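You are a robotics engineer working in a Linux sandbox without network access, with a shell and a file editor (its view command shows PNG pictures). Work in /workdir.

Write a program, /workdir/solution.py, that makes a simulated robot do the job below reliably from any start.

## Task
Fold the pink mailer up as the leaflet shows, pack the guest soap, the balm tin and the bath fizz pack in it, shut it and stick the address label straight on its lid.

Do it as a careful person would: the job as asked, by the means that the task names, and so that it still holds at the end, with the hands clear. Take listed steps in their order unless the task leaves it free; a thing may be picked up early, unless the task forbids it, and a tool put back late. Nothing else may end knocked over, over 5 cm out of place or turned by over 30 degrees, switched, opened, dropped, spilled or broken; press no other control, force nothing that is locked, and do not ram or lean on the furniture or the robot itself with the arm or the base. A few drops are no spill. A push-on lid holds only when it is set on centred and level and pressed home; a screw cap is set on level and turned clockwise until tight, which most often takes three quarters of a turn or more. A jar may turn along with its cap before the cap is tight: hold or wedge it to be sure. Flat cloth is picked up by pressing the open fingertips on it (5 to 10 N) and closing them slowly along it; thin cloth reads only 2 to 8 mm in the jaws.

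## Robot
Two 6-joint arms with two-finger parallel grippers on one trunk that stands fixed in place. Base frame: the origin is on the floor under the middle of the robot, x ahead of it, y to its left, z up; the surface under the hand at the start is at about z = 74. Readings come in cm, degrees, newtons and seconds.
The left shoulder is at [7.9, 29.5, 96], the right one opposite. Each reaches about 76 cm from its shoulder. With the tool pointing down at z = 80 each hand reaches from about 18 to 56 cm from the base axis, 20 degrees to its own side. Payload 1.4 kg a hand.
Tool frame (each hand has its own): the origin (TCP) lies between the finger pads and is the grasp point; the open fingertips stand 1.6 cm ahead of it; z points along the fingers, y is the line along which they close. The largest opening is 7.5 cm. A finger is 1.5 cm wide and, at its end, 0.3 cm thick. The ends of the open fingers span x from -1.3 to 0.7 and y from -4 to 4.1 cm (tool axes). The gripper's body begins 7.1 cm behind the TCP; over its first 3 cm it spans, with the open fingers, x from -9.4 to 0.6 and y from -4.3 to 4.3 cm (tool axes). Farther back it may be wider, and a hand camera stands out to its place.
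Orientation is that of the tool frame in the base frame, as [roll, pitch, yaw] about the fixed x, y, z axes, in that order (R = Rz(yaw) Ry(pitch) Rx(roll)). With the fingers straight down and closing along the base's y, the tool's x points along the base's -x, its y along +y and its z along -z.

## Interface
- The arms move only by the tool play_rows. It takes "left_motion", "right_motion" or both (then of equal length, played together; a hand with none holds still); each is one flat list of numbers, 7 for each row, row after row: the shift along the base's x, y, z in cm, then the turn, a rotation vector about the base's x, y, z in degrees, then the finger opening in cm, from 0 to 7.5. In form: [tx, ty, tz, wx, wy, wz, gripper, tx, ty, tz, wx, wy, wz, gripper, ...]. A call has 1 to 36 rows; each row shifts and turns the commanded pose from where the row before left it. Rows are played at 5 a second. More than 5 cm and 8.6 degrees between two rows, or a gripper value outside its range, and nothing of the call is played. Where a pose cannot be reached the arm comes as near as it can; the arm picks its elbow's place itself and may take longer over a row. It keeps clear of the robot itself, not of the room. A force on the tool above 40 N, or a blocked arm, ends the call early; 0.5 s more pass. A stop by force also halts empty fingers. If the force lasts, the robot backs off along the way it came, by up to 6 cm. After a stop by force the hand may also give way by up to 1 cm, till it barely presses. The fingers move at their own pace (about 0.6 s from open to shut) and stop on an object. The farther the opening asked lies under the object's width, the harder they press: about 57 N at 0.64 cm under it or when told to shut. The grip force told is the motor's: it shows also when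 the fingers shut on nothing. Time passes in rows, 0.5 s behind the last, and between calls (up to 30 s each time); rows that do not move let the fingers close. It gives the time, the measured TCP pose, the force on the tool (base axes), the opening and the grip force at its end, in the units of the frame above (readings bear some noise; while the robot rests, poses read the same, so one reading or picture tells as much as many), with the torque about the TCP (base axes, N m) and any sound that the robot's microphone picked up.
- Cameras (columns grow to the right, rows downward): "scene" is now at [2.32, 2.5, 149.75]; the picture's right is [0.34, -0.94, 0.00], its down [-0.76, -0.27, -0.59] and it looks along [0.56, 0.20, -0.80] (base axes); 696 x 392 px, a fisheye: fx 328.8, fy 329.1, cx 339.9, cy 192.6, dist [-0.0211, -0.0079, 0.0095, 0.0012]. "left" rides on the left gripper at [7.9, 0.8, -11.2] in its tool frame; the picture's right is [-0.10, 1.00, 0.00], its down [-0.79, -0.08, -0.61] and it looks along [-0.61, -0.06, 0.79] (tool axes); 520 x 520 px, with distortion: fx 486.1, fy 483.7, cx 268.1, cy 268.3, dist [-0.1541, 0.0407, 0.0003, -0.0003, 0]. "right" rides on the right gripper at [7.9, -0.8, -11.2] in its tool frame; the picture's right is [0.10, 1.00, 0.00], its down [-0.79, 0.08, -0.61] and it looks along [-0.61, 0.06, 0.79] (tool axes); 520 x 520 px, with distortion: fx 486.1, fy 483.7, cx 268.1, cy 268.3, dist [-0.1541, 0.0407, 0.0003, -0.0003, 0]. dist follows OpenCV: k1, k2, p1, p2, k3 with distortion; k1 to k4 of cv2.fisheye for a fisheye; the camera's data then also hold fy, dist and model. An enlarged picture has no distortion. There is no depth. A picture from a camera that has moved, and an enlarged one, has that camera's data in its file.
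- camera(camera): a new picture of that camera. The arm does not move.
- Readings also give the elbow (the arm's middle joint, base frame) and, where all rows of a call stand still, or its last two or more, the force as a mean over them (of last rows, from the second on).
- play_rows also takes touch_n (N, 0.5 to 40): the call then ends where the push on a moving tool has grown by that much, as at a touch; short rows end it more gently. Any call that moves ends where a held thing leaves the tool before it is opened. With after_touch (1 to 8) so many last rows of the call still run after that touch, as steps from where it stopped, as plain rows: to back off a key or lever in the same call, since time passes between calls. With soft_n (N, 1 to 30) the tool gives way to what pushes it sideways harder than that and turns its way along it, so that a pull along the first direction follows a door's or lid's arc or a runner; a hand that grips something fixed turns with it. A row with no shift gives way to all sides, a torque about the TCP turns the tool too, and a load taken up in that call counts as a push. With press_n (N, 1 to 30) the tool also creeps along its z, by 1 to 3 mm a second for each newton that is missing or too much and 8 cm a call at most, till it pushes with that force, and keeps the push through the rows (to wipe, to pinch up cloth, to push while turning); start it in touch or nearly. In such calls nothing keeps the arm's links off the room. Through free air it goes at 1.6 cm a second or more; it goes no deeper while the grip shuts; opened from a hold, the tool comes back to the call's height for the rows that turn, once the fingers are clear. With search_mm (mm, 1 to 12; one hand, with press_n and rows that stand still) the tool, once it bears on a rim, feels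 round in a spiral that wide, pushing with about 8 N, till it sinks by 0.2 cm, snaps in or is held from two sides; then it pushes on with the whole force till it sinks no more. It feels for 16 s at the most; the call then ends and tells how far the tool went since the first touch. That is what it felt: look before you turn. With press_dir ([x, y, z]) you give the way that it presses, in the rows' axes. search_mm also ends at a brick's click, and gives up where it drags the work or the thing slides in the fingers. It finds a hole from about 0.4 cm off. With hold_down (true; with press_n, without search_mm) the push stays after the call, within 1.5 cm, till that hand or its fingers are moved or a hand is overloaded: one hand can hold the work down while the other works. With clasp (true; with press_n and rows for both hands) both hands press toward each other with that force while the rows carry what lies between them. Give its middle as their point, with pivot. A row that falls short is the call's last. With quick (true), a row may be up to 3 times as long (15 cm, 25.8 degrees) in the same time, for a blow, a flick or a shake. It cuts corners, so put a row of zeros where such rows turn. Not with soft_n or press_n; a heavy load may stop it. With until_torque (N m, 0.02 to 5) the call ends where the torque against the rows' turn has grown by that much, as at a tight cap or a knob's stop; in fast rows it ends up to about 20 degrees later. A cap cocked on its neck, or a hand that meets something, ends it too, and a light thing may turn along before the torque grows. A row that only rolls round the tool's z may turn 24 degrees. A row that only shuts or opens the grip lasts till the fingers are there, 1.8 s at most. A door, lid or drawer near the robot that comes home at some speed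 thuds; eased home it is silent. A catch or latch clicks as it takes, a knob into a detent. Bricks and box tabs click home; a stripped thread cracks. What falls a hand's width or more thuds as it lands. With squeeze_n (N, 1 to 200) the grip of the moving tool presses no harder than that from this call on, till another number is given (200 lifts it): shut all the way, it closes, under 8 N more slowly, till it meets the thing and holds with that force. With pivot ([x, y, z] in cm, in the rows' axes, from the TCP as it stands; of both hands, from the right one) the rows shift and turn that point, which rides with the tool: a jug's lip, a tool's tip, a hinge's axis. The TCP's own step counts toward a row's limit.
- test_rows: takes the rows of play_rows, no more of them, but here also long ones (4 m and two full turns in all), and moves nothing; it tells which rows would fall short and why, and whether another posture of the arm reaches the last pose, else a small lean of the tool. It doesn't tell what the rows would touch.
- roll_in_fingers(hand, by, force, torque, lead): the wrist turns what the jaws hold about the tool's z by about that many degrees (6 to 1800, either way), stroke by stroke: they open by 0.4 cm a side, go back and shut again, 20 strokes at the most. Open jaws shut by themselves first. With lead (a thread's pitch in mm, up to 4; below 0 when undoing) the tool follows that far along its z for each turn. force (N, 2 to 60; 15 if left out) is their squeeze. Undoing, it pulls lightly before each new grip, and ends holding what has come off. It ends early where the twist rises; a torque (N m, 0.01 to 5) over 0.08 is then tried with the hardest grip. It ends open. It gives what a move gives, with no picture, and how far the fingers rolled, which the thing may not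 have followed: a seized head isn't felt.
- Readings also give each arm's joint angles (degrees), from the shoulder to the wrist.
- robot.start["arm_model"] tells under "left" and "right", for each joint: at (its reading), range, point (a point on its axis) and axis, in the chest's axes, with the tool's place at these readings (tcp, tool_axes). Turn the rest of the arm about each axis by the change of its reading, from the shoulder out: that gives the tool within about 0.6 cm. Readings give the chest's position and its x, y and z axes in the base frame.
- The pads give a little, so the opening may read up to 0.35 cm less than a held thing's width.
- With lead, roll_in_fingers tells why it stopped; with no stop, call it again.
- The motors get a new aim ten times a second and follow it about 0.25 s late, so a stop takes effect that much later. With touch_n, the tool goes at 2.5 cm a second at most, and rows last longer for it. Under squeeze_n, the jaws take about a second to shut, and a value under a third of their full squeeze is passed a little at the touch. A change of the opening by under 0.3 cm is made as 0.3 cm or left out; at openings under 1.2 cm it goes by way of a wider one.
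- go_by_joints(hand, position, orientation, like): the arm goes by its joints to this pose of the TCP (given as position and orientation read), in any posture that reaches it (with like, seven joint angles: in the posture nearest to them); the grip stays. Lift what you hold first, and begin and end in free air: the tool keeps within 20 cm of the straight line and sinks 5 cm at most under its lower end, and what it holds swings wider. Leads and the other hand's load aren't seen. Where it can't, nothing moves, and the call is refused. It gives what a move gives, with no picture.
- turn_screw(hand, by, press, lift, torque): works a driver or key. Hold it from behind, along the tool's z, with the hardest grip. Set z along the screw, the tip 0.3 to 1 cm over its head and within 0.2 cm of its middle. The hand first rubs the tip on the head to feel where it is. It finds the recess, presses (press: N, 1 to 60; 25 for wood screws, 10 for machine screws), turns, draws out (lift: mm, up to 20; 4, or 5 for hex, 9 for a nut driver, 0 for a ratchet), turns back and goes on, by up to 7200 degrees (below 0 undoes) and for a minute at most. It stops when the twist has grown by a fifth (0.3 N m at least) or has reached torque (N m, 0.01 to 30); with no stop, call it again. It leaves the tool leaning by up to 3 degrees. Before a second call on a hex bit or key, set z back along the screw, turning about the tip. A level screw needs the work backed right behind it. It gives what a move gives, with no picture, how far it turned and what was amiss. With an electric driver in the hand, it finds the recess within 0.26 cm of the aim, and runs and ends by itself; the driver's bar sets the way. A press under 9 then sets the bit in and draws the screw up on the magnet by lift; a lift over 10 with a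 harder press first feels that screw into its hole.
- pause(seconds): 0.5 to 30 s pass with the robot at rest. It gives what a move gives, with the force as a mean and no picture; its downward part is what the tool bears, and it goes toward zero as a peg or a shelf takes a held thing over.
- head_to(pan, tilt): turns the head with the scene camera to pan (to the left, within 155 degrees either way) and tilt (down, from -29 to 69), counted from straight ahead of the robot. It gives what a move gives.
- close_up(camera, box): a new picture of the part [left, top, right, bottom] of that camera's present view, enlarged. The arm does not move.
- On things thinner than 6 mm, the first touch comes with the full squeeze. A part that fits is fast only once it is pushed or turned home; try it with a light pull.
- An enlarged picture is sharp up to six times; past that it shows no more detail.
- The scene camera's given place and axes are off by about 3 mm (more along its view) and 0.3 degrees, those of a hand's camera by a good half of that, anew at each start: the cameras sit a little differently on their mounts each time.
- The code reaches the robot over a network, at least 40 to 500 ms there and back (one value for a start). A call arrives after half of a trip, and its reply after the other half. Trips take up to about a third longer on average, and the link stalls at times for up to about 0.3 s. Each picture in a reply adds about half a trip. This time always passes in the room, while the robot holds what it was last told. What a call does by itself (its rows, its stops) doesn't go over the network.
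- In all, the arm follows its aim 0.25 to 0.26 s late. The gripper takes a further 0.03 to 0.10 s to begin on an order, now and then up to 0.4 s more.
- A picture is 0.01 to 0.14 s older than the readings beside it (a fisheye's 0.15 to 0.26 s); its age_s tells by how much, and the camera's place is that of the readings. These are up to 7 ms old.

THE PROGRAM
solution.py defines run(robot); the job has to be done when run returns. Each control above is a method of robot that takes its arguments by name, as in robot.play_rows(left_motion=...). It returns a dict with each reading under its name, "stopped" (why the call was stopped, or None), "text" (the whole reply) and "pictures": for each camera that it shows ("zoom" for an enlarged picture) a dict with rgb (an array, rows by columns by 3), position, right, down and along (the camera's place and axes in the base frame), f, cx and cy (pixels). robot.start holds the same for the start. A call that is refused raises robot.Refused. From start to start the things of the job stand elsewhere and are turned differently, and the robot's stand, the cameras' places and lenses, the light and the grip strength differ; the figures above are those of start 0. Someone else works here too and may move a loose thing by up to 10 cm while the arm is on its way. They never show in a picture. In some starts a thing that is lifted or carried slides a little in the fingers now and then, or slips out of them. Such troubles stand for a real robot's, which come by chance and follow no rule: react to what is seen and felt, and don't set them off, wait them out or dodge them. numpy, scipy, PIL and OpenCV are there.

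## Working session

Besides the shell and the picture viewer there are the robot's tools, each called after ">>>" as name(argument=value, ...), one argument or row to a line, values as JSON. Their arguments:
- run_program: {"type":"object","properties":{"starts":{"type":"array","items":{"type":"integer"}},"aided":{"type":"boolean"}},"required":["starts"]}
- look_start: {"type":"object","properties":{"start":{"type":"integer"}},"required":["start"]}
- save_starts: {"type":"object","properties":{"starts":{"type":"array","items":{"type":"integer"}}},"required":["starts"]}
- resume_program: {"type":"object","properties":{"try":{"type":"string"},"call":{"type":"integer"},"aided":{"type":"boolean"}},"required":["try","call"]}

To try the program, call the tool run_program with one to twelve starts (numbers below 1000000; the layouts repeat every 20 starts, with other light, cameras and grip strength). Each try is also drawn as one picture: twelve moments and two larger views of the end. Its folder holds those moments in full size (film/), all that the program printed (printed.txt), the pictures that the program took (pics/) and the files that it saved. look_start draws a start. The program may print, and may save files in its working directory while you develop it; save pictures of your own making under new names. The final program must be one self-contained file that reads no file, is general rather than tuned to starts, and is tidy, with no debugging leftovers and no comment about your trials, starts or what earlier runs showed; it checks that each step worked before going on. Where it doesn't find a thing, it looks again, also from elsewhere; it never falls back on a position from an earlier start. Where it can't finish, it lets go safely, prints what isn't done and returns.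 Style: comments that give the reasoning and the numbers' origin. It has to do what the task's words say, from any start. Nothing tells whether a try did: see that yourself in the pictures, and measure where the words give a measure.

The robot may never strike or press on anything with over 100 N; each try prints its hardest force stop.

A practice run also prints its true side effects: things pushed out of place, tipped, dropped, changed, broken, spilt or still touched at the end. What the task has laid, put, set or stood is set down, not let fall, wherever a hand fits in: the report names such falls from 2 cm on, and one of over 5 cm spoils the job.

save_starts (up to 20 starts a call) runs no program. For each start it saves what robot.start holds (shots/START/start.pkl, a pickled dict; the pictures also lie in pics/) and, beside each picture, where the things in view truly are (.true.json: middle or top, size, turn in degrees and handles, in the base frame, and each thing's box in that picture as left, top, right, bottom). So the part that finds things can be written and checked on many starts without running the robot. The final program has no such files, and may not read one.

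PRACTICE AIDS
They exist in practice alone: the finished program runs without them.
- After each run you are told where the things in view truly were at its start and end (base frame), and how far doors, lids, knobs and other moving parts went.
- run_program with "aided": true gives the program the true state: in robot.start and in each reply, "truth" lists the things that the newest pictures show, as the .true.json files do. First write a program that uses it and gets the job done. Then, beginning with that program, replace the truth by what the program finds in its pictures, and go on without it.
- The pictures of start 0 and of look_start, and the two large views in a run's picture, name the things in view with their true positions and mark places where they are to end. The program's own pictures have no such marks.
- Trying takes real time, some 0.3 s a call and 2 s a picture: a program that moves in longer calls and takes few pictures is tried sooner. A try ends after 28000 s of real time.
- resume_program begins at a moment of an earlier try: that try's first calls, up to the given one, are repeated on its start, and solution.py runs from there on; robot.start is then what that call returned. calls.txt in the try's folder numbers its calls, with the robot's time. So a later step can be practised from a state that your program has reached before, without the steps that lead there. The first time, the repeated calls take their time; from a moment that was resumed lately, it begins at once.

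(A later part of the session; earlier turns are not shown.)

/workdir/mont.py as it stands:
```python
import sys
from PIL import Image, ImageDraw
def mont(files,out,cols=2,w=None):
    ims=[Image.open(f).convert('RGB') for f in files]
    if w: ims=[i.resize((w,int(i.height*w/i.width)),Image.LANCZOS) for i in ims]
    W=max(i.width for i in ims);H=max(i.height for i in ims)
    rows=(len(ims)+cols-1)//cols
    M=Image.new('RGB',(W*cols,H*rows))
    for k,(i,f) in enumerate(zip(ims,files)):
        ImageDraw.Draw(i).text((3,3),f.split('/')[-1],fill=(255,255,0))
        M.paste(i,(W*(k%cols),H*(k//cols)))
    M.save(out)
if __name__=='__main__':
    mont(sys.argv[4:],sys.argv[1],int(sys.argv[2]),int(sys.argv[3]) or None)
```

>>> run_program(
  starts=[2],
  aided=true,
)

```text
start 2: the program ran to its end; ended at 50 s after 51 calls; force stops 0; side effects: none; picture: runs/003_start2/film.png
truly, at the start (base frame, cm): pink mailer middle [45.6, -5.5, 74.2], turned -87.0 degrees; guest soap middle [43.8, 33.9, 75.9], turned -94.0 degrees; pink mailer inside top [46.0, -5.5, 74.3], turned -87.0 degrees; balm tin middle [51.6, 33.3, 75.8], turned -94.0 degrees; bath fizz pack middle [59.4, 32.7, 76.0], turned -94.0 degrees; address label middle [48.0, -34.3, 81.5], turned -65.0 degrees; label feeder middle [51.4, -32.7, 77.7], turned -65.0 degrees; pink mailer right inner wall middle [46.6, -22.9, 74.2], turned to -0.0 degrees (shut 90.0, open 0.0); pink mailer right front ear middle [38.1, -16.9, 74.2], turned to 0.0 degrees (shut 90.0, open 0.0); pink mailer right wall top middle [46.5, -20.0, 74.2], turned to -0.0 degrees (shut 90.0, open 0.0); pink mailer right outer wall middle [46.3, -17.0, 74.2], turned to 0.0 degrees (shut 90.0, open 0.0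); gift board middle [51.6, 33.3, 74.4], turned -94.0 degrees; pink mailer right back ear middle [54.4, -16.0, 74.2], turned to -0.0 degrees (shut 90.0, open 0.0); pink mailer front wall middle [37.3, -6.0, 74.2], turned to 0.1 degrees (shut 90.0, open 0.0)
truly, at the end (base frame, cm): pink mailer middle [45.6, -5.5, 74.2], turned -87.0 degrees; guest soap middle [43.8, 33.9, 75.9], turned -94.0 degrees; pink mailer inside top [46.0, -5.5, 74.3], turned -87.0 degrees; balm tin middle [51.6, 33.3, 75.8], turned -94.0 degrees; bath fizz pack middle [59.4, 32.7, 76.0], turned -94.0 degrees; address label middle [48.0, -34.3, 81.5], turned -65.0 degrees; pink mailer right front ear middle [38.1, -16.9, 74.2], turned to 0.0 degrees (shut 90.0, open 0.0); pink mailer front wall middle [37.3, -6.0, 74.2], turned to 0.1 degrees (shut 90.0, open 0.0); pink mailer right outer wall middle [46.3, -17.0, 74.2], turned to 0.0 degrees (shut 90.0, open 0.0); pink mailer right wall top middle [46.5, -20.0, 74.2], turned to -0.0 degrees (shut 90.0, open 0.0); pink mailer right inner wall middle [46.6, -22.9, 74.2], turned to -0.0 degrees (shut 90.0, open 0.0); pink mailer left front ear middle [36.8, 5.0, 74.2], turned to 0.3 degrees (shut 90.0, open 0.0); label feeder middle [51.4, -32.7, 77.7], turned -65.0 degrees; pink mailer right back ear middle [54.4, -16.0, 74.2], turned to -0.0 degrees (shut 90.0, open 0.0); pink mailer left outer wall middle [44.9, 6.0, 74.2], turned to -0.0 degrees (shut 90.0, open 0.0); pink mailer back wall middle [53.9, -5.0, 74.2], turned to 0.3 degrees (shut 90.0, open 0.0)
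truly, parts that move: pink mailer right inner wall turns from 90 (shut) to 0 (open) degrees: -0 at the start, -0 to -0 on the way, -0 at the end; pink mailer right front ear turns from 90 (shut) to 0 (open) degrees: 0 at the start, 0 to 0 on the way, 0 at the end; pink mailer right wall top turns from 90 (shut) to 0 (open) degrees: -0 at the start, -0 to -0 on the way, -0 at the end; pink mailer right outer wall turns from 90 (shut) to 0 (open) degrees: 0 at the start, 0 to 0 on the way, 0 at the end; pink mailer right back ear turns from 90 (shut) to 0 (open) degrees: -0 at the start, -0 to -0 on the way, -0 at the end; pink mailer front wall turns from 90 (shut) to 0 (open) degrees: 0.1 at the start, 0.1 to 0.1 on the way, 0.1 at the end; pink mailer left front ear turns from 90 (shut) to 0 (open) degrees: 0.3 at the start, 0.3 to 0.3 on the way, 0.3 at the end; pink mailer left outer wall turns from 90 (shut) to 0 (open) degrees: -0 at the start, -0 to -0 on the way, -0 at the end
7.5 None [] 16
12.9 20.6 [28.52, -15.33, 95.15] [-179.5, -2.0, 179.6] [4.9, 0.5, -1.1] 7.5 None [] 16
13.8 21.6 [28.5, -15.34, 95.16] [-179.5, -2.0, 179.6] [2.6, 0.3, -2.9] 7.5 None [] 16
14.6 22.7 [28.35, -15.42, 95.22] [-179.3, -2.3, 179.6] [2.2, -0.9, -3.5] 7.5 None [] 16
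15.2 23.7 [28.21, -15.49, 95.25] [-179.1, -2.7, 179.6] [0.6, -0.9, -3.6] 7.5 None [] 16
15.8 24.7 [28.21, -15.49, 95.24] [-179.1, -2.7, 179.6] [-0.1, 0.2, -3.2] 7.5 None [] 16
16.3 25.7 [28.22, -15.48, 95.23] [-179.2, -2.6, 179.6] [2.8, 0.2, -2.3] 7.5 None [] 16
17.2 26.6 [28.25, -15.46, 95.22] [-179.2, -2.6, 179.6] [4.0, 1.1, -1.4] 7.5 None [] 16
17.8 27.7 [28.27, -15.46, 95.23] [-179.2, -2.5, 179.6] [4.2, 1.5, -0.1] 7.5 None [] 16
18.4 28.8 [28.28, -15.45, 95.22] [-179.3, -2.5, 179.6] [5.4, 2.1, 1.0] 7.5 None [] 16
19.0 29.8 [28.3, -15.44, 95.21] [-179.3, -2.5, 179.6] [6.8, 2.8, 2.7] 7.5 None [] 16
19.6 30.8 [28.24, -15.53, 95.16] [-179.2, -2.6, 179.5] [6.5, 3.6, 2.9] 7.5 None [] 16
20.5 31.9 [28.08, -15.71, 95.01] [-179.0, -3.0, 179.3] [7.1, 3.7, 2.9] 7.5 None [] 16
21.2 33.1 [28.1, -15.73, 95.14] [-179.1, -2.8, 179.3] [7.1, 4.2, 2.1] 7.5 None [] 16
21.8 34.1 [28.05, -15.86, 95.08] [-179.0, -2.9, 179.1] [6.0, 5.3, 1.9] 7.5 None [] 16
22.4 35.1 [28.1, -16.13, 95.06] [-179.0, -2.9, 178.9] [6.0, 5.1, 1.4] 7.5 None [] 16
23.0 36.1 [28.05, -16.32, 95.07] [-179.0, -2.9, 178.9] [6.4, 4.2, 2.0] 7.5 None [] 16
23.9 37.1 [27.99, -16.43, 95.09] [-179.0, -3.0, 179.0] [6.1, 4.6, 2.8] 7.5 None [] 16
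24.5 38.1 [28.07, -16.68, 95.07] [-179.0, -3.0, 178.9] [5.3, 4.7, 2.3] 7.5 None [] 16
it found no way there; nothing moved
{'stopped': None, 'text': '4.81 times; it has an f, cx and cy of its own', '4.81 times; it has an f, cx and cy of its own': ''}
28.3 42.5 [27.99, -16.75, 95.08] [-179.0, -3.0, 179.1] [5.7, 3.0, 0.3] 0.0 None [] 16
{'stopped': None, 'text': '4.81 times; it has an f, cx and cy of its own', '4.81 times; it has an f, cx and cy of its own': ''}
31.0 44.8 [27.99, -16.75, 95.08] [-179.0, -3.0, 179.1] [5.4, 4.1, 0.9] 7.5 None [] 16
it found no way there; nothing moved
{'stopped': None, 'text': '4.81 times; it has an f, cx and cy of its own', '4.81 times; it has an f, cx and cy of its own': ''}
33.6 47.5 [27.99, -16.75, 95.08] [-179.0, -3.0, 179.1] [5.4, 3.6, 1.3] 0.0 None [] 16
{'stopped': None, 'text': '4.81 times; it has an f, cx and cy of its own', '4.81 times; it has an f, cx and cy of its own': ''}
36.2 50.0 [27.99, -16.76, 95.08] [-179.0, -3.0, 179.1] [5.4, 4.2, 1.3] 7.5 None [] 16
```

```bash
cd /workdir; head -42 runs/003_start2/printed.txt | cut -c1-200
```

```text
/workdir/runs/003_start2 ['.link', 'solution.py', 'printed.txt', 'pics']
0.0 0.0 [28.07, -43.15, 95.27] [179.7, -1.9, 179.3] [0.7, 0.3, 0.1] 7.5 None ['scene', 'right', 'left'] 14
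1.3 2.1 [27.64, -15.91, 95.22] [-179.6, -2.0, -178.7] [-5.6, -3.7, -2.1] 7.5 None [] 16
time: 2.1
left_position: [23.73, 49.23, 100.11]
left_orientation: [179.1, -1.0, -179.3]
left_wrist_force: [0.2, 0.9, -0.8]
left_wrist_torque: [-0.03, 0.02, -0.01]
left_width: 7.5
left_gripper_force: 0.0
left_joint angles: [-40.3, 5.0, 0.0, 94.8, 80.4, 91.3, -39.7]
left_elbow: [9.29, 32.79, 122.3]
right_position: [27.64, -15.91, 95.22]
right_orientation: [-179.6, -2.0, -178.7]
right_wrist_force: [-5.6, -3.7, -2.1]
right_wrist_torque: [-0.16, -0.03, 0.09]
right_width: 7.5
right_gripper_force: 0.1
right_joint angles: [28.3, 7.4, 0.0, 103.4, 71.1, 89.5, 26.9]
right_elbow: [10.79, -27.4, 122.21]
right joints allow a turn about the tool's z of: [90.0, -160.0]
chest position: [0.01, -0.02, 96.0]
chest axes: [[1.0, 0.0, 0.0], [0.0, 1.0, 0.0], [0.0, 0.0, 1.0]]
head pan, tilt: [-0.6, 68.8]
1.9 3.1 [27.61, -15.72, 95.25] [-179.6, -1.9, 179.9] [-5.7, -5.2, -4.1] 7.5 None [] 16
2.5 4.1 [27.61, -15.72, 95.25] [-179.6, -1.9, 179.9] [-6.4, -4.5, -3.4] 7.5 None [] 16
3.1 5.2 [27.61, -15.72, 95.25] [-179.6, -1.9, 179.9] [-6.2, -3.6, -1.7] 7.5 None [] 16
4.0 6.2 [27.82, -15.63, 95.3] [-179.7, -1.8, 179.9] [-7.3, -3.8, -3.1] 7.5 None [] 16
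4.6 7.2 [27.95, -15.64, 95.2] [-179.6, -1.9, 179.8] [-8.2, -3.4, -2.9] 7.5 None [] 16
5.2 8.3 [28.16, -15.54, 95.24] [-179.6, -1.8, 179.8] [-7.8, -3.1, -3.1] 7.5 None [] 16
5.8 9.3 [28.33, -15.45, 95.19] [-179.6, -1.8, 179.8] [-7.0, -2.6, -3.3] 7.5 None [] 16
6.4 10.3 [28.54, -15.43, 95.27] [-179.7, -1.6, 179.6] [-6.8, -1.6, -3.9] 7.5 None [] 16
7.3 11.3 [28.73, -15.41, 95.15] [-179.6, -1.8, 179.5] [-6.7, -2.4, -3.3] 7.5 None [] 16
7.9 12.3 [28.73, -15.4, 95.17] [-179.7, -1.7, 179.5] [-4.2, -2.4, -2.1] 7.5 None [] 16
8.4 13.3 [28.72, -15.37, 95.17] [-179.7, -1.7, 179.5] [-2.1, -1.9, -2.2] 7.5 None [] 16
9.0 14.4 [28.7, -15.36, 95.17] [-179.7, -1.7, 179.6] [-0.2, -0.6, 0.6] 7.5 None [] 16
9.6 15.4 [28.69, -15.31, 95.18] [-179.7, -1.7, 179.7] [3.2, 0.6, 0.9] 7.5 None [] 16
10.5 16.4 [28.67, -15.28, 95.18] [-179.7, -1.7, 179.7] [4.3, 0.4, 1.5] 7.5 None [] 16
11.1 17.4 [28.57, -15.3, 95.16] [-179.6, -1.8, 179.6] [6.4, 1.3, 2.8] 7.5 None [] 16
11.7 18.4 [28.55, -15.31, 95.17] [-179.6, -1.8, 179.6] [5.8, 1.6, 1.5] 7.5 None [] 16
12.3 19.6 [28.53, -15.32, 95.18] [-179.6, -1.9, 179.6] [6.1, 1.8, -0.3] 7.5 None [] 16
12.9 20.6 [28.52, -15.33, 95.15] [-179.5, -2.0, 179.6] [4.9, 0.5, -1.1] 7.5 None [] 16
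```

```bash
cd /workdir; cat > dev/a_kin.py <<'EOF'
import numpy as np
import cv2
from scipy.spatial.transform import Rotation as Rot
from scipy.optimize import least_squares

HANDS = ("left", "right")
SIDE = {"left": 1, "right": -1}
X, Y, Z = np.eye(3)


def unit(v):
    v = np.asarray(v, float)
    return v / np.linalg.norm(v)


def rot(axis, deg):
    return cv2.Rodrigues(unit(axis) * np.radians(deg))[0]


def rotvec(R):
    """Rotation vector of R in degrees."""
    return Rot.from_matrix(R).as_rotvec(degrees=True)


def from_rotvec(w):
    return cv2.Rodrigues(np.radians(np.asarray(w, float)))[0]


def pose(R=None, p=(0, 0, 0)):
    T = np.eye(4)
    if R is not None:
        T[:3, :3] = R
    T[:3, 3] = p
    return T


def inv(T):
    return pose(T[:3, :3].T, -T[:3, :3].T @ T[:3, 3])


def apply(T, pts):
    return np.asarray(pts, float) @ T[:3, :3].T + T[:3, 3]


def about(point, axis, deg):
    R = rot(axis, deg)
    return pose(R, np.asarray(point) - R @ point)


UPPER, FORE, FORE_BEND, WRIST = 26.4, np.hypot(24.5, 6.0), np.degrees(np.arctan2(6.0, 24.5)), 7.4
TOOL_HOME = np.array([[0., 0, 1], [0, 1, 0], [-1, 0, 0]])
TCP_FROM_WRIST = np.array([4.4, 0, 16.63])
LOW = np.array([-140., -88, 2, -88, -88, -118])
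HIGH = np.array([140., 118, 175, 88, 88, 118])


def links(hand, q):
    """Frames at the shoulder, elbow, wrist pitch, wrist centre and TCP."""
    T1 = pose(rot(Z, q[0]), (6, 30 * SIDE[hand], 96)) @ pose(rot(Y, q[1]), (2, 0, 0))
    T2 = T1 @ pose(rot(Y, q[2] - 90), (0, 0, UPPER))
    T3 = T2 @ pose(rot(Y, q[3]), (24.5, 0, 6))
    T4 = T3 @ pose(rot(Z, q[4]) @ rot(X, q[5]) @ TOOL_HOME, (WRIST, 0, 0))
    return T1, T2, T3, T4, T4 @ pose(p=TCP_FROM_WRIST)


def fk(hand, q):
    return links(hand, q)[-1]


def ik(hand, T):
    """Joint angles for a TCP pose and the margin (degrees) to the nearest limit; below 0 it is out of reach."""
    R = T[:3, :3]
    w = T[:3, 3] - R @ TCP_FROM_WRIST - (6, 30 * SIDE[hand], 96)
    q1 = np.degrees(np.arctan2(w[1], w[0]))
    M = rot(Z, -q1) @ R @ TOOL_HOME.T
    pitch = np.arctan2(-M[2, 0], M[0, 0])
    if pitch < -np.pi / 2:
        pitch += 2 * np.pi
    q5 = np.degrees(np.arcsin(np.clip(M[1, 0], -1, 1)))
    q6 = np.degrees(np.arctan2(-M[1, 2], M[1, 1]))
    r, h = np.hypot(w[0], w[1]) - 2 - WRIST * np.cos(pitch), w[2] + WRIST * np.sin(pitch)
    d = np.hypot(r, h)
    bend = np.degrees(np.arccos(np.clip((d * d - UPPER ** 2 - FORE ** 2) / (2 * UPPER * FORE), -1, 1)))
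    q2 = np.degrees(np.arctan2(r, h) - np.arccos(np.clip((d * d + UPPER ** 2 - FORE ** 2) / (2 * UPPER * d), -1, 1)))
    q3 = bend + FORE_BEND
    q = np.array([q1, q2, q3, np.degrees(pitch) - q2 - q3 + 90, q5, q6])
    return q, min((q - LOW).min(), (HIGH - q).min(), 5 * (UPPER + FORE - 0.5 - d))


def read_joints(hand, reply):
    a, s = reply[hand + "_joint angles"], SIDE[hand]
    return np.array([-s * a[0], a[1], a[3], a[4], s * (a[5] - 90), -s * a[6]])


def read_pose(hand, reply):
    return pose(Rot.from_euler("xyz", reply[hand + "_orientation"], degrees=True).as_matrix(), reply[hand + "_position"])


def blend(A, B, t):
    return pose(from_rotvec(t * rotvec(B[:3, :3] @ A[:3, :3].T)) @ A[:3, :3], (1 - t) * A[:3, 3] + t * B[:3, 3])


def aim(heading, tilt, roll=0):
    """Tool axes: the fingers point down, leaning by tilt toward heading; at roll 0 the camera is on the near side."""
    return rot(Z, heading) @ rot(Y, -tilt) @ rot(Z, roll) @ np.diag([-1., 1, -1])
EOF
cat > dev/x1.py <<'EOF'
import pickle
np.set_printoptions(precision=2,suppress=True,linewidth=200)
def run(robot):
    cmd={h:read_pose(h,robot.start) for h in HANDS}; log=[]
    def go(h,T,g):
        q0=ik(h,cmd[h])[0]; q1,m=ik(h,T)
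        if m<0: print('unreachable',q1,m); return
        n=int(max(2,np.ceil(np.abs(q1-q0).max()/4)))
        while True:
            P=[cmd[h]]+[fk(h,q0+(q1-q0)*k/n) for k in range(1,n+1)]
            rows=np.array([np.r_[b[:3,3]-a[:3,3],rotvec(b[:3,:3]@a[:3,:3].T),g] for a,b in zip(P,P[1:])]+[[0]*6+[g]]*4)
            if np.linalg.norm(rows[:,:3],axis=1).max()<4.8 and np.linalg.norm(rows[:,3:6],axis=1).max()<8.4: break
            n+=1
        for k in range(0,len(rows),36):
            r=robot.play_rows(**{h+'_motion':rows[k:k+36].ravel().tolist()})
        cmd[h]=T
        print(h,q1,read_joints(h,r)-q1,np.sign(q1-q0),r['stopped'])
        return r
    robot.head_to(pan=-5,tilt=52)
    for roll,g in ((0,7.5),(0,0),(-90,7.5),(-90,0)):
        r=go('right',pose(aim(85,90,roll+42),(38,3,105)),g)
        a=robot.close_up(camera='scene',box=[270,110,440,280])
        b=robot.camera(camera='right') if roll==0 else None
        log.append(('shape',cmd['right'],r,a,b))
    rng=np.random.default_rng(0)
    for h in ('right','left'):
        s=SIDE[h]; k=0
        while k<16:
            T=pose(aim(-s*rng.uniform(0,100),rng.uniform(0,50),rng.uniform(-80,80)),(rng.uniform(36,48),rng.uniform(-12,4),rng.uniform(82,92)))
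            if ik(h,T)[1]<5: continue
            k+=1
            r=go(h,T,7.5)
            log.append((h,T,r,None,robot.camera(camera=h)))
        go(h,pose(aim(0,0),(28,s*42,96)),7.5)
    pickle.dump(log,open('log.pkl','wb'))
EOF
cat dev/a_kin.py dev/x1.py > solution.py
python3 -c "
from solution import *
d=pickle.load(open('shots/2/start.pkl','rb'))
for h in HANDS:
    print(read_joints(h,d), ik(h,read_pose(h,d)))
    q=np.array([10,20,80,30,40,50.]);print(ik(h,fk(h,q)))
for roll in (0,-90): print(ik('right',pose(aim(85,90,roll+42),(38,3,105))), aim(85,90,roll+42))
"
```

```text
[40.3  4.9 94.8 80.4  1.2 39.7] (array([40.41,  4.9 , 94.85, 80.43,  1.19, 39.71]), np.float64(7.569847436030216))
(array([10., 20., 80., 30., 40., 50.]), np.float64(39.41242147295668))
[-26.3   7.2 103.5  71.1  -0.5 -25.5] (array([-26.21,   7.21, 103.5 ,  71.14,  -0.55, -25.49]), np.float64(16.862909203518825))
(array([10., 20., 80., 30., 40., 50.]), np.float64(39.41242147295668))
(array([ 31.15,   4.19, 133.45, -47.64,  53.85, -42.  ]), np.float64(34.14540573722872)) [[ 0.67 -0.74  0.09]
 [-0.06  0.06  1.  ]
 [-0.74 -0.67 -0.  ]]
(array([ 25.53,  14.93, 121.37, -46.29,  59.47,  48.  ]), np.float64(28.531347319354666)) [[-0.74 -0.67  0.09]
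 [ 0.06  0.06  1.  ]
 [-0.67  0.74 -0.  ]]
```

>>> run_program(
  starts=[2],
  aided=true,
)

```text
start 2: the program ran to its end; ended at 239 s after 81 calls; force stops 0; side effects: none; picture: runs/004_start2/film.png
truly, at the start (base frame, cm): pink mailer middle [45.6, -5.5, 74.2], turned -87.0 degrees; guest soap middle [43.8, 33.9, 75.9], turned -94.0 degrees; pink mailer inside top [46.0, -5.5, 74.3], turned -87.0 degrees; balm tin middle [51.6, 33.3, 75.8], turned -94.0 degrees; bath fizz pack middle [59.4, 32.7, 76.0], turned -94.0 degrees; address label middle [48.0, -34.3, 81.5], turned -65.0 degrees; label feeder middle [51.4, -32.7, 77.7], turned -65.0 degrees; pink mailer right inner wall middle [46.6, -22.9, 74.2], turned to -0.0 degrees (shut 90.0, open 0.0); pink mailer right front ear middle [38.1, -16.9, 74.2], turned to 0.0 degrees (shut 90.0, open 0.0); pink mailer right wall top middle [46.5, -20.0, 74.2], turned to -0.0 degrees (shut 90.0, open 0.0); pink mailer right outer wall middle [46.3, -17.0, 74.2], turned to 0.0 degrees (shut 90.0, open 0.0); gift board middle [51.6, 33.3, 74.4], turned -94.0 degrees; pink mailer right back ear middle [54.4, -16.0, 74.2], turned to -0.0 degrees (shut 90.0, open 0.0); pink mailer front wall middle [37.3, -6.0, 74.2], turned to 0.1 degrees (shut 90.0, open 0.0)
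truly, at the end (base frame, cm): pink mailer middle [45.6, -5.5, 74.2], turned -87.0 degrees; guest soap middle [43.8, 33.9, 75.9], turned -94.0 degrees; pink mailer inside top [46.0, -5.5, 74.3], turned -87.0 degrees; balm tin middle [51.6, 33.3, 75.8], turned -94.0 degrees; bath fizz pack middle [59.4, 32.7, 76.0], turned -94.0 degrees; address label middle [48.0, -34.3, 81.5], turned -65.0 degrees; label feeder middle [51.4, -32.7, 77.7], turned -65.0 degrees; gift board middle [51.6, 33.3, 74.4], turned -94.0 degrees; pink mailer right inner wall middle [46.6, -22.9, 74.2], turned to -0.0 degrees (shut 90.0, open 0.0); pink mailer right front ear middle [38.1, -16.9, 74.2], turned to 0.0 degrees (shut 90.0, open 0.0); pink mailer right wall top middle [46.5, -20.0, 74.2], turned to -0.0 degrees (shut 90.0, open 0.0); pink mailer right outer wall middle [46.3, -17.0, 74.2], turned to 0.0 degrees (shut 90.0, open 0.0); pink mailer left inner wall middle [44.6, 11.9, 74.2], turned to -0.0 degrees (shut 90.0, open 0.0); pink mailer left wall top middle [44.7, 9.0, 74.2], turned to -0.0 degrees (shut 90.0, open 0.0); pink mailer right back ear middle [54.4, -16.0, 74.2], turned to -0.0 degrees (shut 90.0, open 0.0); pink mailer front wall middle [37.3, -6.0, 74.2], turned to 0.1 degrees (shut 90.0, open 0.0)
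truly, parts that move: pink mailer right inner wall turns from 90 (shut) to 0 (open) degrees: -0 at the start, -0 to -0 on the way, -0 at the end; pink mailer right front ear turns from 90 (shut) to 0 (open) degrees: 0 at the start, 0 to 0 on the way, 0 at the end; pink mailer right wall top turns from 90 (shut) to 0 (open) degrees: -0 at the start, -0 to -0 on the way, -0 at the end; pink mailer right outer wall turns from 90 (shut) to 0 (open) degrees: 0 at the start, 0 to 0 on the way, 0 at the end; pink mailer right back ear turns from 90 (shut) to 0 (open) degrees: -0 at the start, -0 to -0 on the way, -0 at the end; pink mailer front wall turns from 90 (shut) to 0 (open) degrees: 0.1 at the start, 0.1 to 0.1 on the way, 0.1 at the end; pink mailer left front ear turns from 90 (shut) to 0 (open) degrees: 0.3 at the start, 0.3 to 0.3 on the way, 0.3 at the end; pink mailer left outer wall turns from 90 (shut) to 0 (open) degrees: -0 at the start, -0 to -0 on the way, -0 at the end
. -1. -1.  1. -1.] None
right [ 34.32  27.8   88.9   51.52  19.9  -99.74] [ 0.08 -1.1   0.8  -0.82 -0.9   0.74] [-1.  1. -1.  1.  1. -1.] None
right [ 26.4   19.58 107.69  16.96   8.94 -45.96] [ 0.1   1.82 -1.29  2.04  1.16 -0.74] [-1. -1.  1. -1. -1.  1.] None
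right [26.05 50.13 60.11 45.74 43.37 20.63] [ 0.25 -1.43  0.69 -0.74 -1.07 -0.63] [-1.  1. -1.  1.  1.  1.] None
right [-24.44   4.09 104.91  71.     0.   -24.44] [ 0.04  1.01 -1.41 -0.8   1.    0.84] [-1. -1.  1.  1. -1. -1.] None
left [-42.61  32.74 110.8   -8.69  20.44 -81.55] [ 0.11 -1.54 -0.9   1.29 -0.84  0.75] [-1.  1.  1. -1.  1. -1.] None
left [-38.85  24.94  99.15  17.88 -28.46  68.77] [-0.55  1.96  1.35 -1.38  1.26 -0.87] [ 1. -1. -1.  1. -1.  1.] None
left [-50.17  26.31 114.17  12.28  25.45 -58.16] [ 0.57  0.69 -0.97  1.02 -1.35  1.06] [-1.  1.  1. -1.  1. -1.] None
left [-33.36  31.8  103.27  25.42 -16.98 -29.16] [-0.44 -1.2   0.93 -0.82  1.28 -0.54] [ 1.  1. -1.  1. -1.  1.] None
left [-42.    44.2   77.37  37.08   2.77 -81.62] [ 0.5  -1.2   0.63 -0.58 -1.37  0.92] [-1.  1. -1.  1.  1. -1.] None
left [-46.85  36.35  80.39  54.81  -7.52 101.48] [ 0.45  2.45 -1.19 -0.81  1.22 -0.78] [-1. -1.  1.  1. -1.  1.] None
left [-37.9   26.41  96.05  36.3  -18.72  73.39] [-0.3   2.19 -1.05  0.7   1.02  0.91] [ 1. -1.  1. -1. -1. -1.] None
left [-35.84  46.33  71.95  52.26 -15.94  50.33] [-0.56 -1.43  1.45 -1.46 -0.96  0.77] [ 1.  1. -1.  1.  1. -1.] None
left [-47.47  28.75 101.06   4.9    4.86  68.32] [ 0.47  2.15 -1.46  1.6  -1.16 -0.52] [-1. -1.  1. -1.  1.  1.] None
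left [-46.8   58.48  43.78  73.45  -4.68 -10.96] [ 0.   -1.08  0.32 -0.45  1.08  0.76] [ 1.  1. -1.  1. -1. -1.] None
left [-43.65  22.88 107.95   0.46  -3.94 -40.66] [-0.45  2.12 -1.25  1.34  0.74  0.76] [ 1. -1.  1. -1.  1. -1.] None
left [-39.92  59.35  48.62  54.37 -18.75  70.19] [-0.58 -1.55  0.78 -1.07  1.15 -0.49] [ 1.  1. -1.  1. -1.  1.] None
left [-24.04  42.38  70.31  46.69 -35.8   30.38] [-0.36  2.42 -1.41  1.41  1.4   0.72] [ 1. -1.  1. -1. -1. -1.] None
left [-40.81  43.15  77.96  50.12  -8.74 101.99] [ 0.31  1.45 -1.06 -0.72 -1.06 -0.69] [-1.  1.  1.  1.  1.  1.] None
left [-46.88  33.83  95.07   5.82   5.22 -14.97] [ 0.38  2.27 -1.27  1.48 -0.82  0.57] [-1. -1.  1. -1.  1. -1.] None
left [-40.34  31.15  98.94  32.99 -24.53  82.63] [-0.56  1.95 -0.84 -0.99  1.33 -0.73] [ 1. -1.  1.  1. -1.  1.] None
left [ 24.44   4.09 104.91  71.     0.    24.44] [-0.84  1.41 -1.41 -0.6  -0.9   0.46] [ 1. -1.  1.  1.  1. -1.] None
```

```bash
cd /workdir; python3 mont.py pics/m.png 2 0 runs/004_start2/pics/*_zoom.png; python3 mont.py pics/m2.png 3 440 $(ls runs/004_start2/pics/*_right.png | sed -n 2,7p)
```

```text
(no output)
```

View /workdir/pics/m.png

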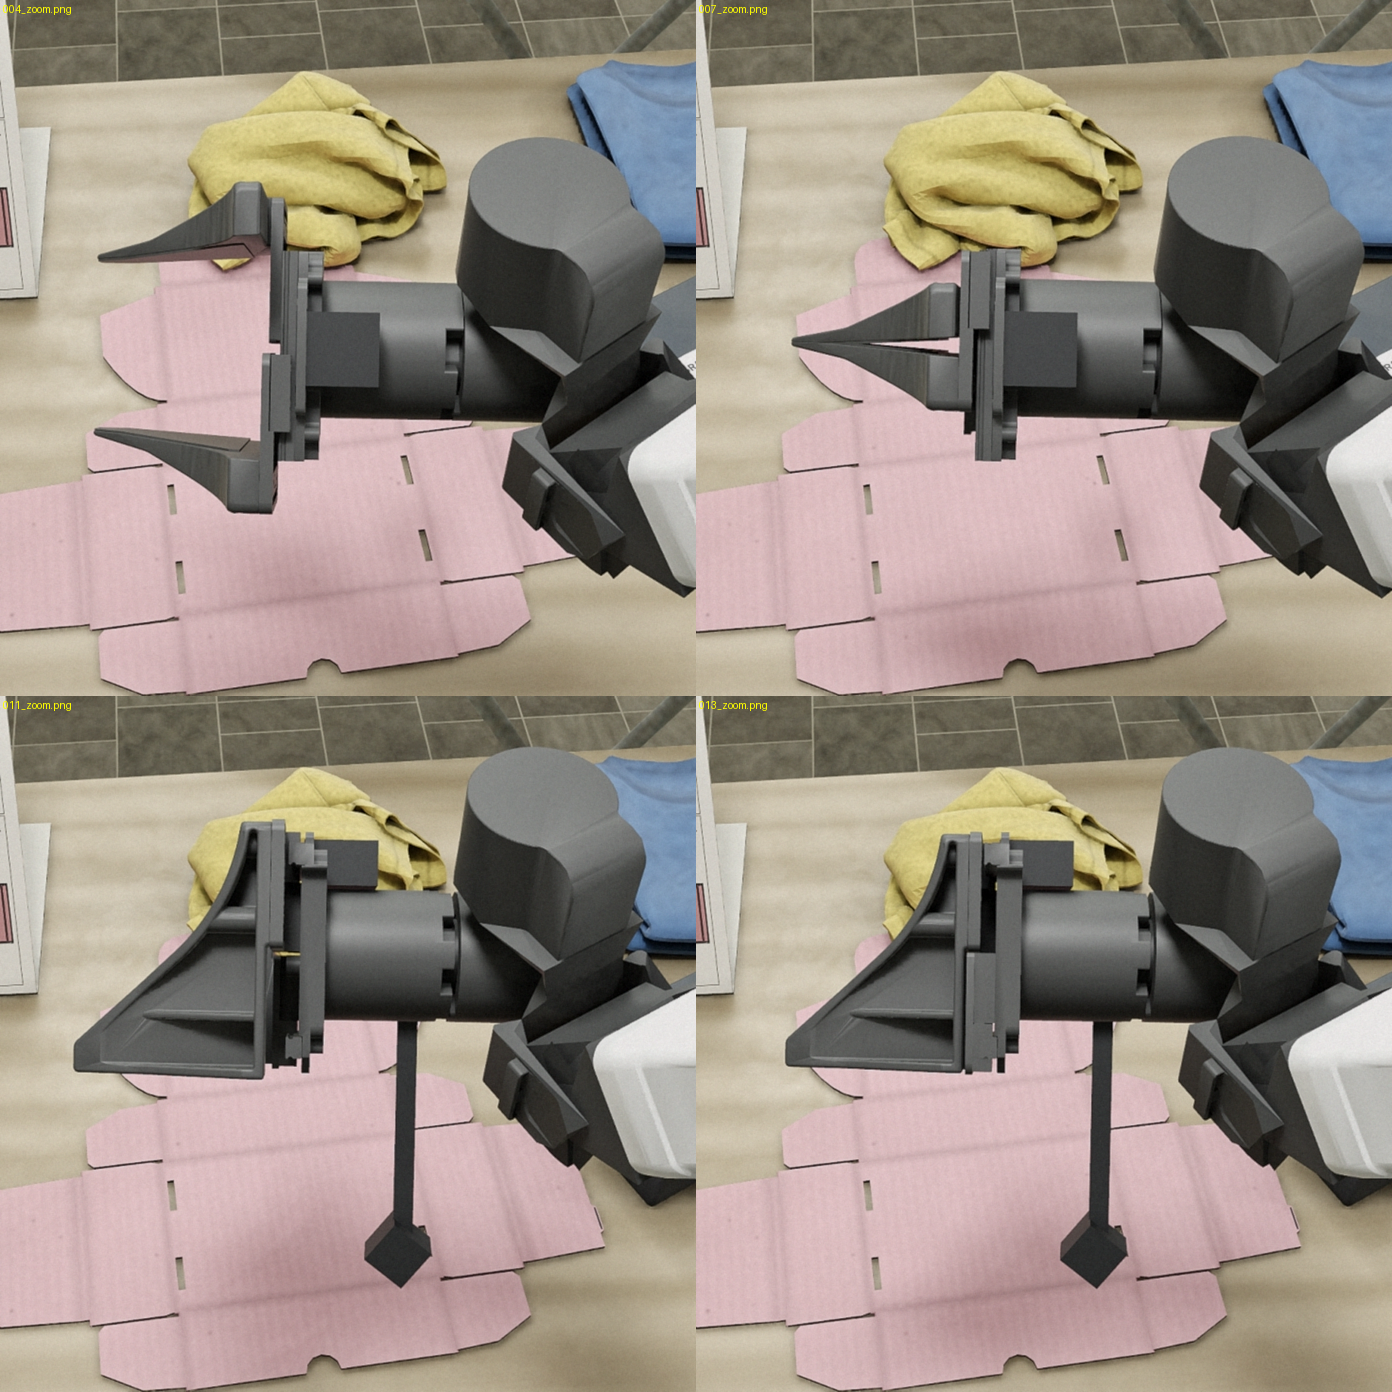

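View /workdir/pics/m2.png

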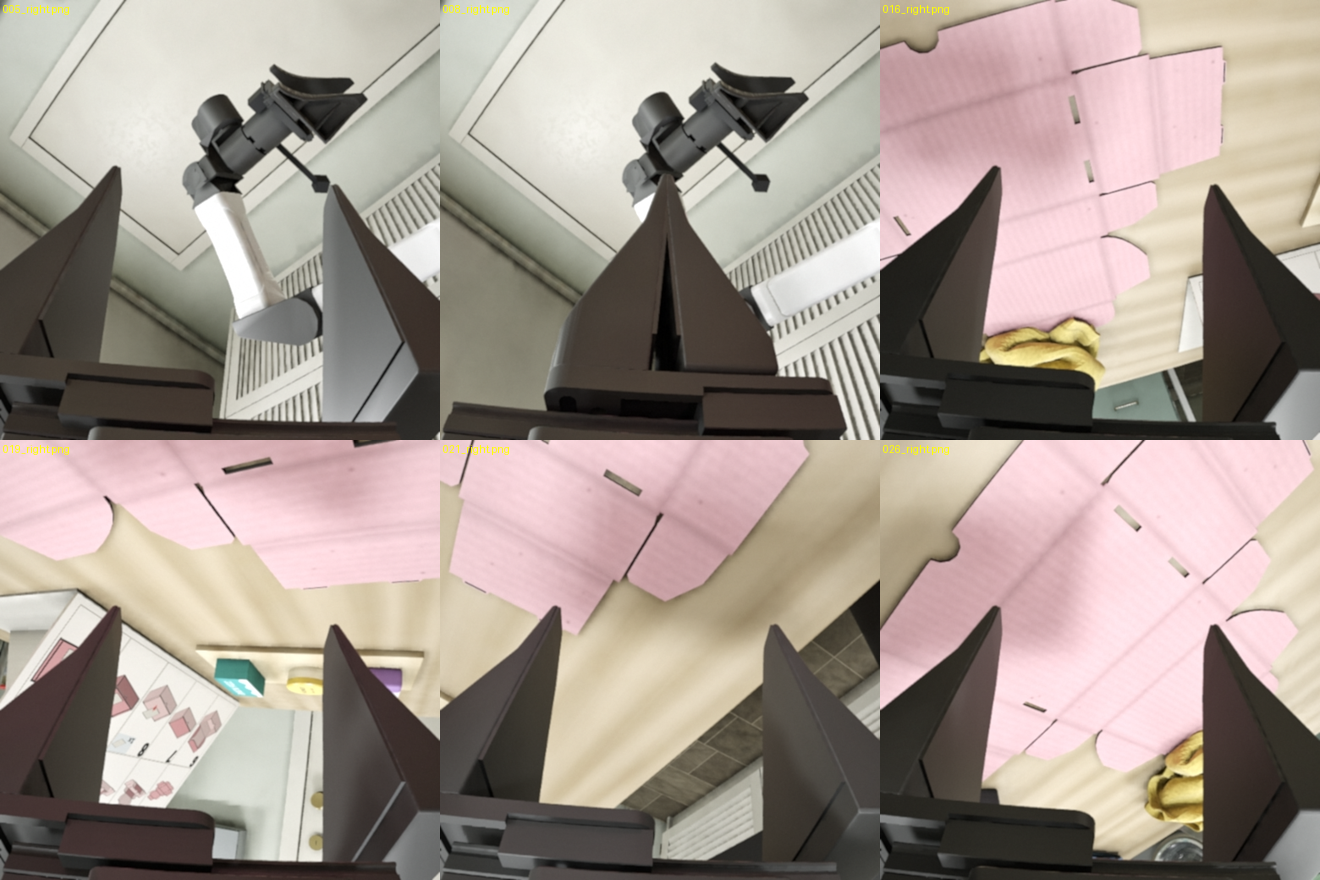

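```bash
cd /workdir; cat > dev/b_model.py <<'EOF'


CARD = 0.26


def _mirrored(half):
    return half + [(u, -v) for u, v in reversed(half)]


def _panels():
    notch = [(-11.05 + 1.1 * np.cos(a), 1.1 * np.sin(a)) for a in np.radians([90, 65, 40, 15])]
    ear = [(5.95, 8.48), (5.95, 13.45), (6.3, 13.8), (9.2, 13.8), (10.6, 11.4), (10.8, 8.48)]
    P = {
        "base": (None, (0, 0), None, _mirrored([(5.65, 8.83), (-5.65, 8.83)])),
        "front": ("base", (-5.65, 0), Y, _mirrored([(-5.65, 8.6), (-11.05, 8.6)] + notch)),
        "back": ("base", (5.65, 0), -Y, _mirrored([(5.65, 8.6), (11.0, 8.6)])),
        "lid": ("back", (10.96, 0), -Y, _mirrored([(10.96, 7.83), (22.1, 7.83)])),
        "tuck": ("lid", (21.96, 0), -Y, _mirrored([(21.96, 7.35), (24.9, 7.35), (25.9, 7.05), (26.65, 6.3), (26.95, 5.3)])),
    }
    for hand, s in SIDE.items():
        def side(points, su=1):
            return [(su * u, s * v) for u, v in points]
        P[hand + " outer"] = ("base", (0, s * 8.83), s * X, side([(5.78, 8.83), (5.78, 14.24), (-5.78, 14.24), (-5.78, 8.83)]))
        P[hand + " top"] = (hand + " outer", (0, s * 14.12), s * X, side([(5.38, 14.12), (5.38, 14.82), (-5.38, 14.82), (-5.38, 14.12)]))
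        P[hand + " inner"] = (hand + " top", (0, s * 14.82), s * X, side([(5.38, 14.82), (5.15, 20.02), (-5.15, 20.02), (-5.38, 14.82)]))
        P[hand + " front ear"] = ("front", (0, s * 8.48), s * X, side(ear, -1))
        P[hand + " back ear"] = ("back", (0, s * 8.48), s * X, side(ear))
        P[hand + " wing"] = ("lid", (0, s * 7.7), s * X, side(
            [(11.25, 7.7), (11.45, 8.7), (12.3, 9.85), (13.9, 11.1), (16.0, 12.2), (19.95, 12.2), (21.45, 7.7)]))
    return P


PANELS = _panels()


def panel_poses(angles):
    out = {}
    for name, (parent, pivot, axis, _) in PANELS.items():
        out[name] = pose(p=(0, 0, CARD / 2)) if parent is None else out[parent] @ about((*pivot, 0), axis, angles.get(name, 0))
    return out


class View:
    def __init__(self, pic):
        self.rgb = np.asarray(pic["rgb"], np.float32)
        axes = np.c_[pic["right"], pic["down"], pic["along"]]
        self.T = pose(Rot.from_matrix(axes).as_matrix(), pic["position"])
        self.f, self.c = np.array([pic["f"], pic.get("fy", pic["f"])]), np.array([pic["cx"], pic["cy"]])
        self.model, self.k = pic.get("model"), pic.get("dist")

    def pixels(self, cam):
        """Pixels of points given in the camera's own frame."""
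        xy = cam[..., :2] / np.maximum(cam[..., 2:], 1e-3)
        r2 = (xy ** 2).sum(-1, keepdims=True) + 1e-12
        if self.model == "fisheye":
            t = np.arctan(np.sqrt(r2))
            xy = xy * t * np.polyval([*self.k[3::-1], 1], t * t) / np.sqrt(r2)
        elif self.model:
            r2 = np.minimum(r2, 1.5)
            xy = xy * (1 + self.k[0] * r2 + self.k[1] * r2 ** 2 + self.k[4] * r2 ** 3)
        return xy * self.f + self.c

    def project(self, pts):
        return self.pixels(apply(inv(self.T), pts))

    def inside(self, px, margin=2):
        h, w = self.rgb.shape[:2]
        return (px[..., 0] >= margin) & (px[..., 0] < w - 1 - margin) & (px[..., 1] >= margin) & (px[..., 1] < h - 1 - margin)

    def sample(self, px, image=None):
        px = np.asarray(px, np.float32)
        return cv2.remap(self.rgb if image is None else image, px[..., 0], px[..., 1], cv2.INTER_LINEAR)
EOF
cat > dev/t1.py <<'EOF'
exec(open('dev/a_kin.py').read()+open('dev/b_model.py').read())
import pickle,sys
from PIL import Image
np.set_printoptions(precision=2,suppress=True,linewidth=200)
def outline():
    S=40; m=np.zeros((42*S,44*S),np.uint8)
    for n,p in PANELS.items(): cv2.fillPoly(m,[np.round((np.array(p[3])[:,::-1]+[22,13])*S).astype('i4')],1)
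    c=max(cv2.findContours(m,cv2.RETR_EXTERNAL,cv2.CHAIN_APPROX_NONE)[0],key=len)[:,0].astype(float)
    t=np.roll(c,-5,0)-np.roll(c,5,0); t/=np.linalg.norm(t,axis=1)[:,None]+1e-9; n=np.c_[-t[:,1],t[:,0]]
    c,n=c[::12],n[::12]
    o=(c+n*.6*S).astype(int); ok=m[o[:,1],o[:,0]]==0
    return np.c_[(c[ok]/S-[22,13])[:,::-1],np.full(ok.sum(),CARD)],np.c_[n[ok][:,::-1],np.zeros(ok.sum())]
P,N=outline()
def fit(v,B,tcp):
    pk=cv2.GaussianBlur(v.rgb[...,0]+v.rgb[...,2]-2*v.rgb[...,1],(0,0),1); lum=v.rgb.mean(-1)
    dark=cv2.morphologyEx((lum<100).astype('u1'),cv2.MORPH_OPEN,np.ones((9,9))); dark=cv2.dilate(dark,np.ones((9,9))).astype('f4')
    Pw=apply(B,P); Nw=N@B[:3,:3].T; Tw=np.cross(Z,Nw)
    def D(x): R=from_rotvec(x[3:]); return pose(R,tcp-R@tcp+x[:3])
    def pr(x,p): return v.pixels(apply(inv(D(x)@v.T),p))
    x=np.zeros(6)
    for L in (45,30,15,8,5,5):
        p=pr(x,Pw); t=pr(x,Pw+.05*Tw)-p; n=np.c_[-t[:,1],t[:,0]]; n/=np.linalg.norm(n,axis=1)[:,None]; n*=np.sign(((pr(x,Pw+.05*Nw)-p)*n).sum(1))[:,None]
        s=np.arange(-L,L+.1,.5); q=p[:,None]+s[None,:,None]*n[:,None]
        a=v.sample(q,pk); g=-np.gradient(a,axis=1)*2
        if L<6:
            c=v.sample(q); g=np.linalg.norm(np.gradient(c,axis=1),axis=-1)*2*(np.gradient(c[...,2],axis=1)<0)
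        g*=v.inside(q,4)*(v.sample(q,dark)<.1)
        k=g.argmax(1); ok=(g.max(1)>4)&v.inside(p)&(k>0)&(k<len(s)-1); e=q[np.arange(len(q)),k][ok]
        r=least_squares(lambda x:np.r_[((pr(x,Pw[ok])-e)*n[ok]).sum(1),x[:3]/1,x[3:]/5],x,loss='cauchy',f_scale=L/6); x=r.x
    return x,D(x),ok.sum(),np.median(abs(r.fun)),np.sqrt(np.diag(np.linalg.inv(r.jac.T@r.jac)))
if __name__=='__main__':
  log=pickle.load(open(sys.argv[1]+'/log.pkl','rb'))
  T={t['name']:t for l in log for t in l[2]['truth']}
  d=np.array(T['pink mailer left inner wall']['centre'])-T['pink mailer right inner wall']['centre']
  B=pose(rot(Z,np.degrees(np.arctan2(-d[0],d[1]))),(*T['pink mailer']['centre'][:2],74)); out=[]; ims=[]
  for h,C,r,a,b in log:
    if h=='shape': continue
    v=View(b['pictures'][h]); M=read_pose(h,r)
    x,D,n,e,sd=fit(v,B,M[:3,3])
    dq=ik(h,D@M)[0]-ik(h,M)[0]
    print(h[0],n,round(e,2),round(sd[:3].max(),2),x,dq,ik(h,M)[0].round())
    out.append((h,C,M,D@M,sd,e))
    v.T=D@v.T; im=v.rgb.astype('u1').copy()
    for p in v.project(apply(B,P)):
        if v.inside(p): cv2.circle(im,tuple(np.round(p).astype(int)),1,(0,0,255),-1)
    ims.append(im)
  pickle.dump(out,open(sys.argv[1]+'/cal.pkl','wb'))
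  Image.fromarray(np.hstack([ims[0],ims[3],ims[20]])).save('pics/m.png')
EOF
python3 dev/t1.py runs/004_start2
```

```text
r 256 0.46 0.06 [-0.08  0.31 -0.06  0.16 -0.96 -2.78] [ 0.67 -1.13  1.89 -1.94 -1.33  3.24] [39. 30. 82. 54.  6. 49.]
r 127 0.4 0.07 [-0.39  0.3  -0.14  0.1   0.14 -2.83] [ 0.92 -0.42  1.21 -1.5  -2.    3.26] [ 35.  39.  90.  17.  15. -28.]
r 130 0.43 0.1 [-0.25 -0.24 -0.13  0.33 -1.82 -3.11] [ 0.46 -1.9   3.75 -3.35 -1.43  3.47] [ 49.  44.  67.  66.   2. -72.]
r 281 0.4 0.05 [-0.02  0.56  0.17  0.29 -0.59 -2.38] [ 1.07 -0.21  0.05 -0.34 -1.25  3.22] [ 38.  22. 105.  35.  -2.  82.]
r 137 0.42 0.15 [-0.23 -0.21  0.06 -0.09 -1.08 -2.83] [ 0.64 -1.2   2.19 -2.11 -1.85  3.04] [  37.   36.   80.   45.    7. -102.]
r 159 0.06 0.11 [-0.18  0.37 -0.04 -0.42 -0.44 -2.35] [ 0.75 -0.72  1.29 -1.3  -1.44  2.85] [28. 42. 76. 45. 12. 19.]
r 134 0.1 0.09 [-0.32 -0.33 -0.2   1.13 -0.02 -2.87] [ 0.52 -0.33  1.75 -2.44 -1.67  3.07] [ 42.  18. 131. -11.   6. -73.]
r 165 0.16 0.1 [-0.37  0.29  0.02 -0.62 -0.77 -2.76] [ 0.9  -1.2   2.   -1.64 -1.88  3.3 ] [ 26.  40.  72.  53.   8. -16.]
r 177 0.41 0.09 [-0.35 -0.08 -0.12  1.71 -0.71 -2.01] [ 0.35 -0.63  1.67 -1.64 -0.8   2.56] [ 55.  36. 103.  12. -28.  -8.]
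r 151 0.18 0.06 [-0.29  0.32 -0.03 -0.55 -1.14 -2.59] [ 0.8  -1.    1.85 -1.54 -1.57  3.17] [28. 47. 71. 53.  0.  2.]
r 151 0.39 0.09 [ 0.03  0.34 -0.08 -0.26 -0.92 -2.27] [ 0.64 -0.63  1.17 -1.31 -1.15  2.75] [26. 37. 79. 54.  2. 51.]
r 207 0.44 0.1 [-0.13  0.27  0.28  1.65 -0.14 -2.41] [ 0.66 -0.41  0.19 -0.06 -1.28  3.15] [ 45.   8. 123.   7. -18.  40.]
r 159 0.4 0.19 [-0.36  0.46 -0.06  0.94  0.11 -2.64] [ 1.3  -0.27  0.85 -1.26 -2.29  3.33] [ 37.  10. 119.   6.   5.  -4.]
r 152 0.21 0.11 [-0.26 -0.25 -0.04 -0.75 -0.89 -2.64] [ 0.69 -1.36  2.2  -2.11 -1.87  3.14] [ 34.  27.  90.  51.  19. -99.]
r 175 0.14 0.12 [-0.43  0.16 -0.1   0.43  0.11 -2.49] [ 0.77 -0.64  1.27 -1.22 -1.44  2.99] [ 27.  21. 106.  19.  10. -47.]
r 88 0.4 0.2 [-0.57  0.59 -0.23 -0.87 -0.05 -2.49] [ 1.17 -2.61  5.04 -4.63 -2.36  3.87] [26. 49. 61. 45. 42. 20.]
l 104 1.18 0.3 [  1.95   7.89  -4.89  -1.31  -9.1  -19.  ] [ 16.14   5.68  15.85 -33.17 -25.56  24.74] [-42.  31. 110.  -7.  20. -81.]
l 129 0.03 0.1 [ 0.14  0.17 -0.74  2.09 -2.06 -3.26] [-0.06  1.08 -0.56  1.4   0.56  4.82] [-39.  27. 100.  17. -27.  68.]
l 203 0.39 0.05 [-0.25  0.49 -0.48  3.98  0.73 -3.24] [-0.25  1.09 -1.17  1.97  0.52  3.93] [-50.  27. 113.  13.  24. -57.]
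l 245 0.45 0.04 [-0.33  0.45 -0.42  1.78 -1.08 -3.92] [-0.4   0.31 -0.14  1.03  0.75  4.16] [-34.  31. 104.  25. -16. -30.]
l 181 0.07 0.08 [-0.3   0.37 -0.57  2.5  -0.16 -3.94] [-0.12  1.08 -1.35  1.69  0.41  4.28] [-42.  43.  78.  37.   1. -81.]
l 103 0.29 0.23 [ 0.68  0.36 -0.66  1.46  0.98 -3.91] [ 1.1   2.31 -2.63  2.62 -0.28  5.05] [-46.  39.  79.  54.  -6. 101.]
l 164 0.45 0.13 [ 0.17  0.2  -0.46  1.88 -1.23 -4.16] [-0.08  0.94 -0.62  1.3   0.83  4.79] [-38.  29.  95.  37. -18.  74.]
l 154 0.47 0.09 [ 0.14  0.31 -0.36  1.06 -0.67 -4.32] [-0.01  0.79 -0.7   1.34  0.46  4.65] [-36.  45.  73.  51. -17.  51.]
l 144 0.14 0.15 [ 0.46  0.25 -0.57  4.01 -0.74 -3.35] [ 0.43  1.4  -1.56  2.26 -0.08  5.02] [-47.  31. 100.   7.   4.  68.]
l 159 0.06 0.1 [-0.03  0.65 -0.51  1.51 -0.45 -4.12] [-0.22 -0.17  1.46 -0.27  1.01  4.02] [-47.  57.  44.  73.  -4. -10.]
l 126 0.24 0.18 [-0.12  0.12 -0.98  4.07 -1.32 -3.27] [-0.57  1.56 -1.76  2.33  0.76  4.63] [-44.  25. 107.   2.  -3. -40.]
l 148 0.06 0.09 [ 0.18  0.2  -0.55  1.83 -1.3  -3.91] [-0.11  1.3  -1.46  1.69  0.91  4.52] [-40.  58.  49.  53. -18.  70.]
l 201 0.46 0.09 [-0.14  0.26 -0.75  0.93 -1.61 -3.42] [-0.21  0.42  0.46  0.42  0.47  4.26] [-24.  45.  69.  48. -34.  31.]
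l 77 0.31 0.34 [ 0.5   0.13 -0.62  1.55  0.5  -4.27] [ 0.52  2.47 -3.18  2.93  0.18  4.94] [-41.  45.  77.  49. -10. 101.]
l 180 0.49 0.09 [ 0.12  0.77 -0.95  3.78 -0.76 -3.86] [ 0.39  1.03 -0.47  1.28 -0.49  5.29] [-46.  36.  94.   7.   4. -14.]
l 119 0.34 0.27 [ 0.35  0.34 -0.27  1.97 -1.66 -4.34] [ 0.1   1.04 -1.5   2.56  1.26  5.39] [-41.  33.  98.  32. -23.  82.]
```

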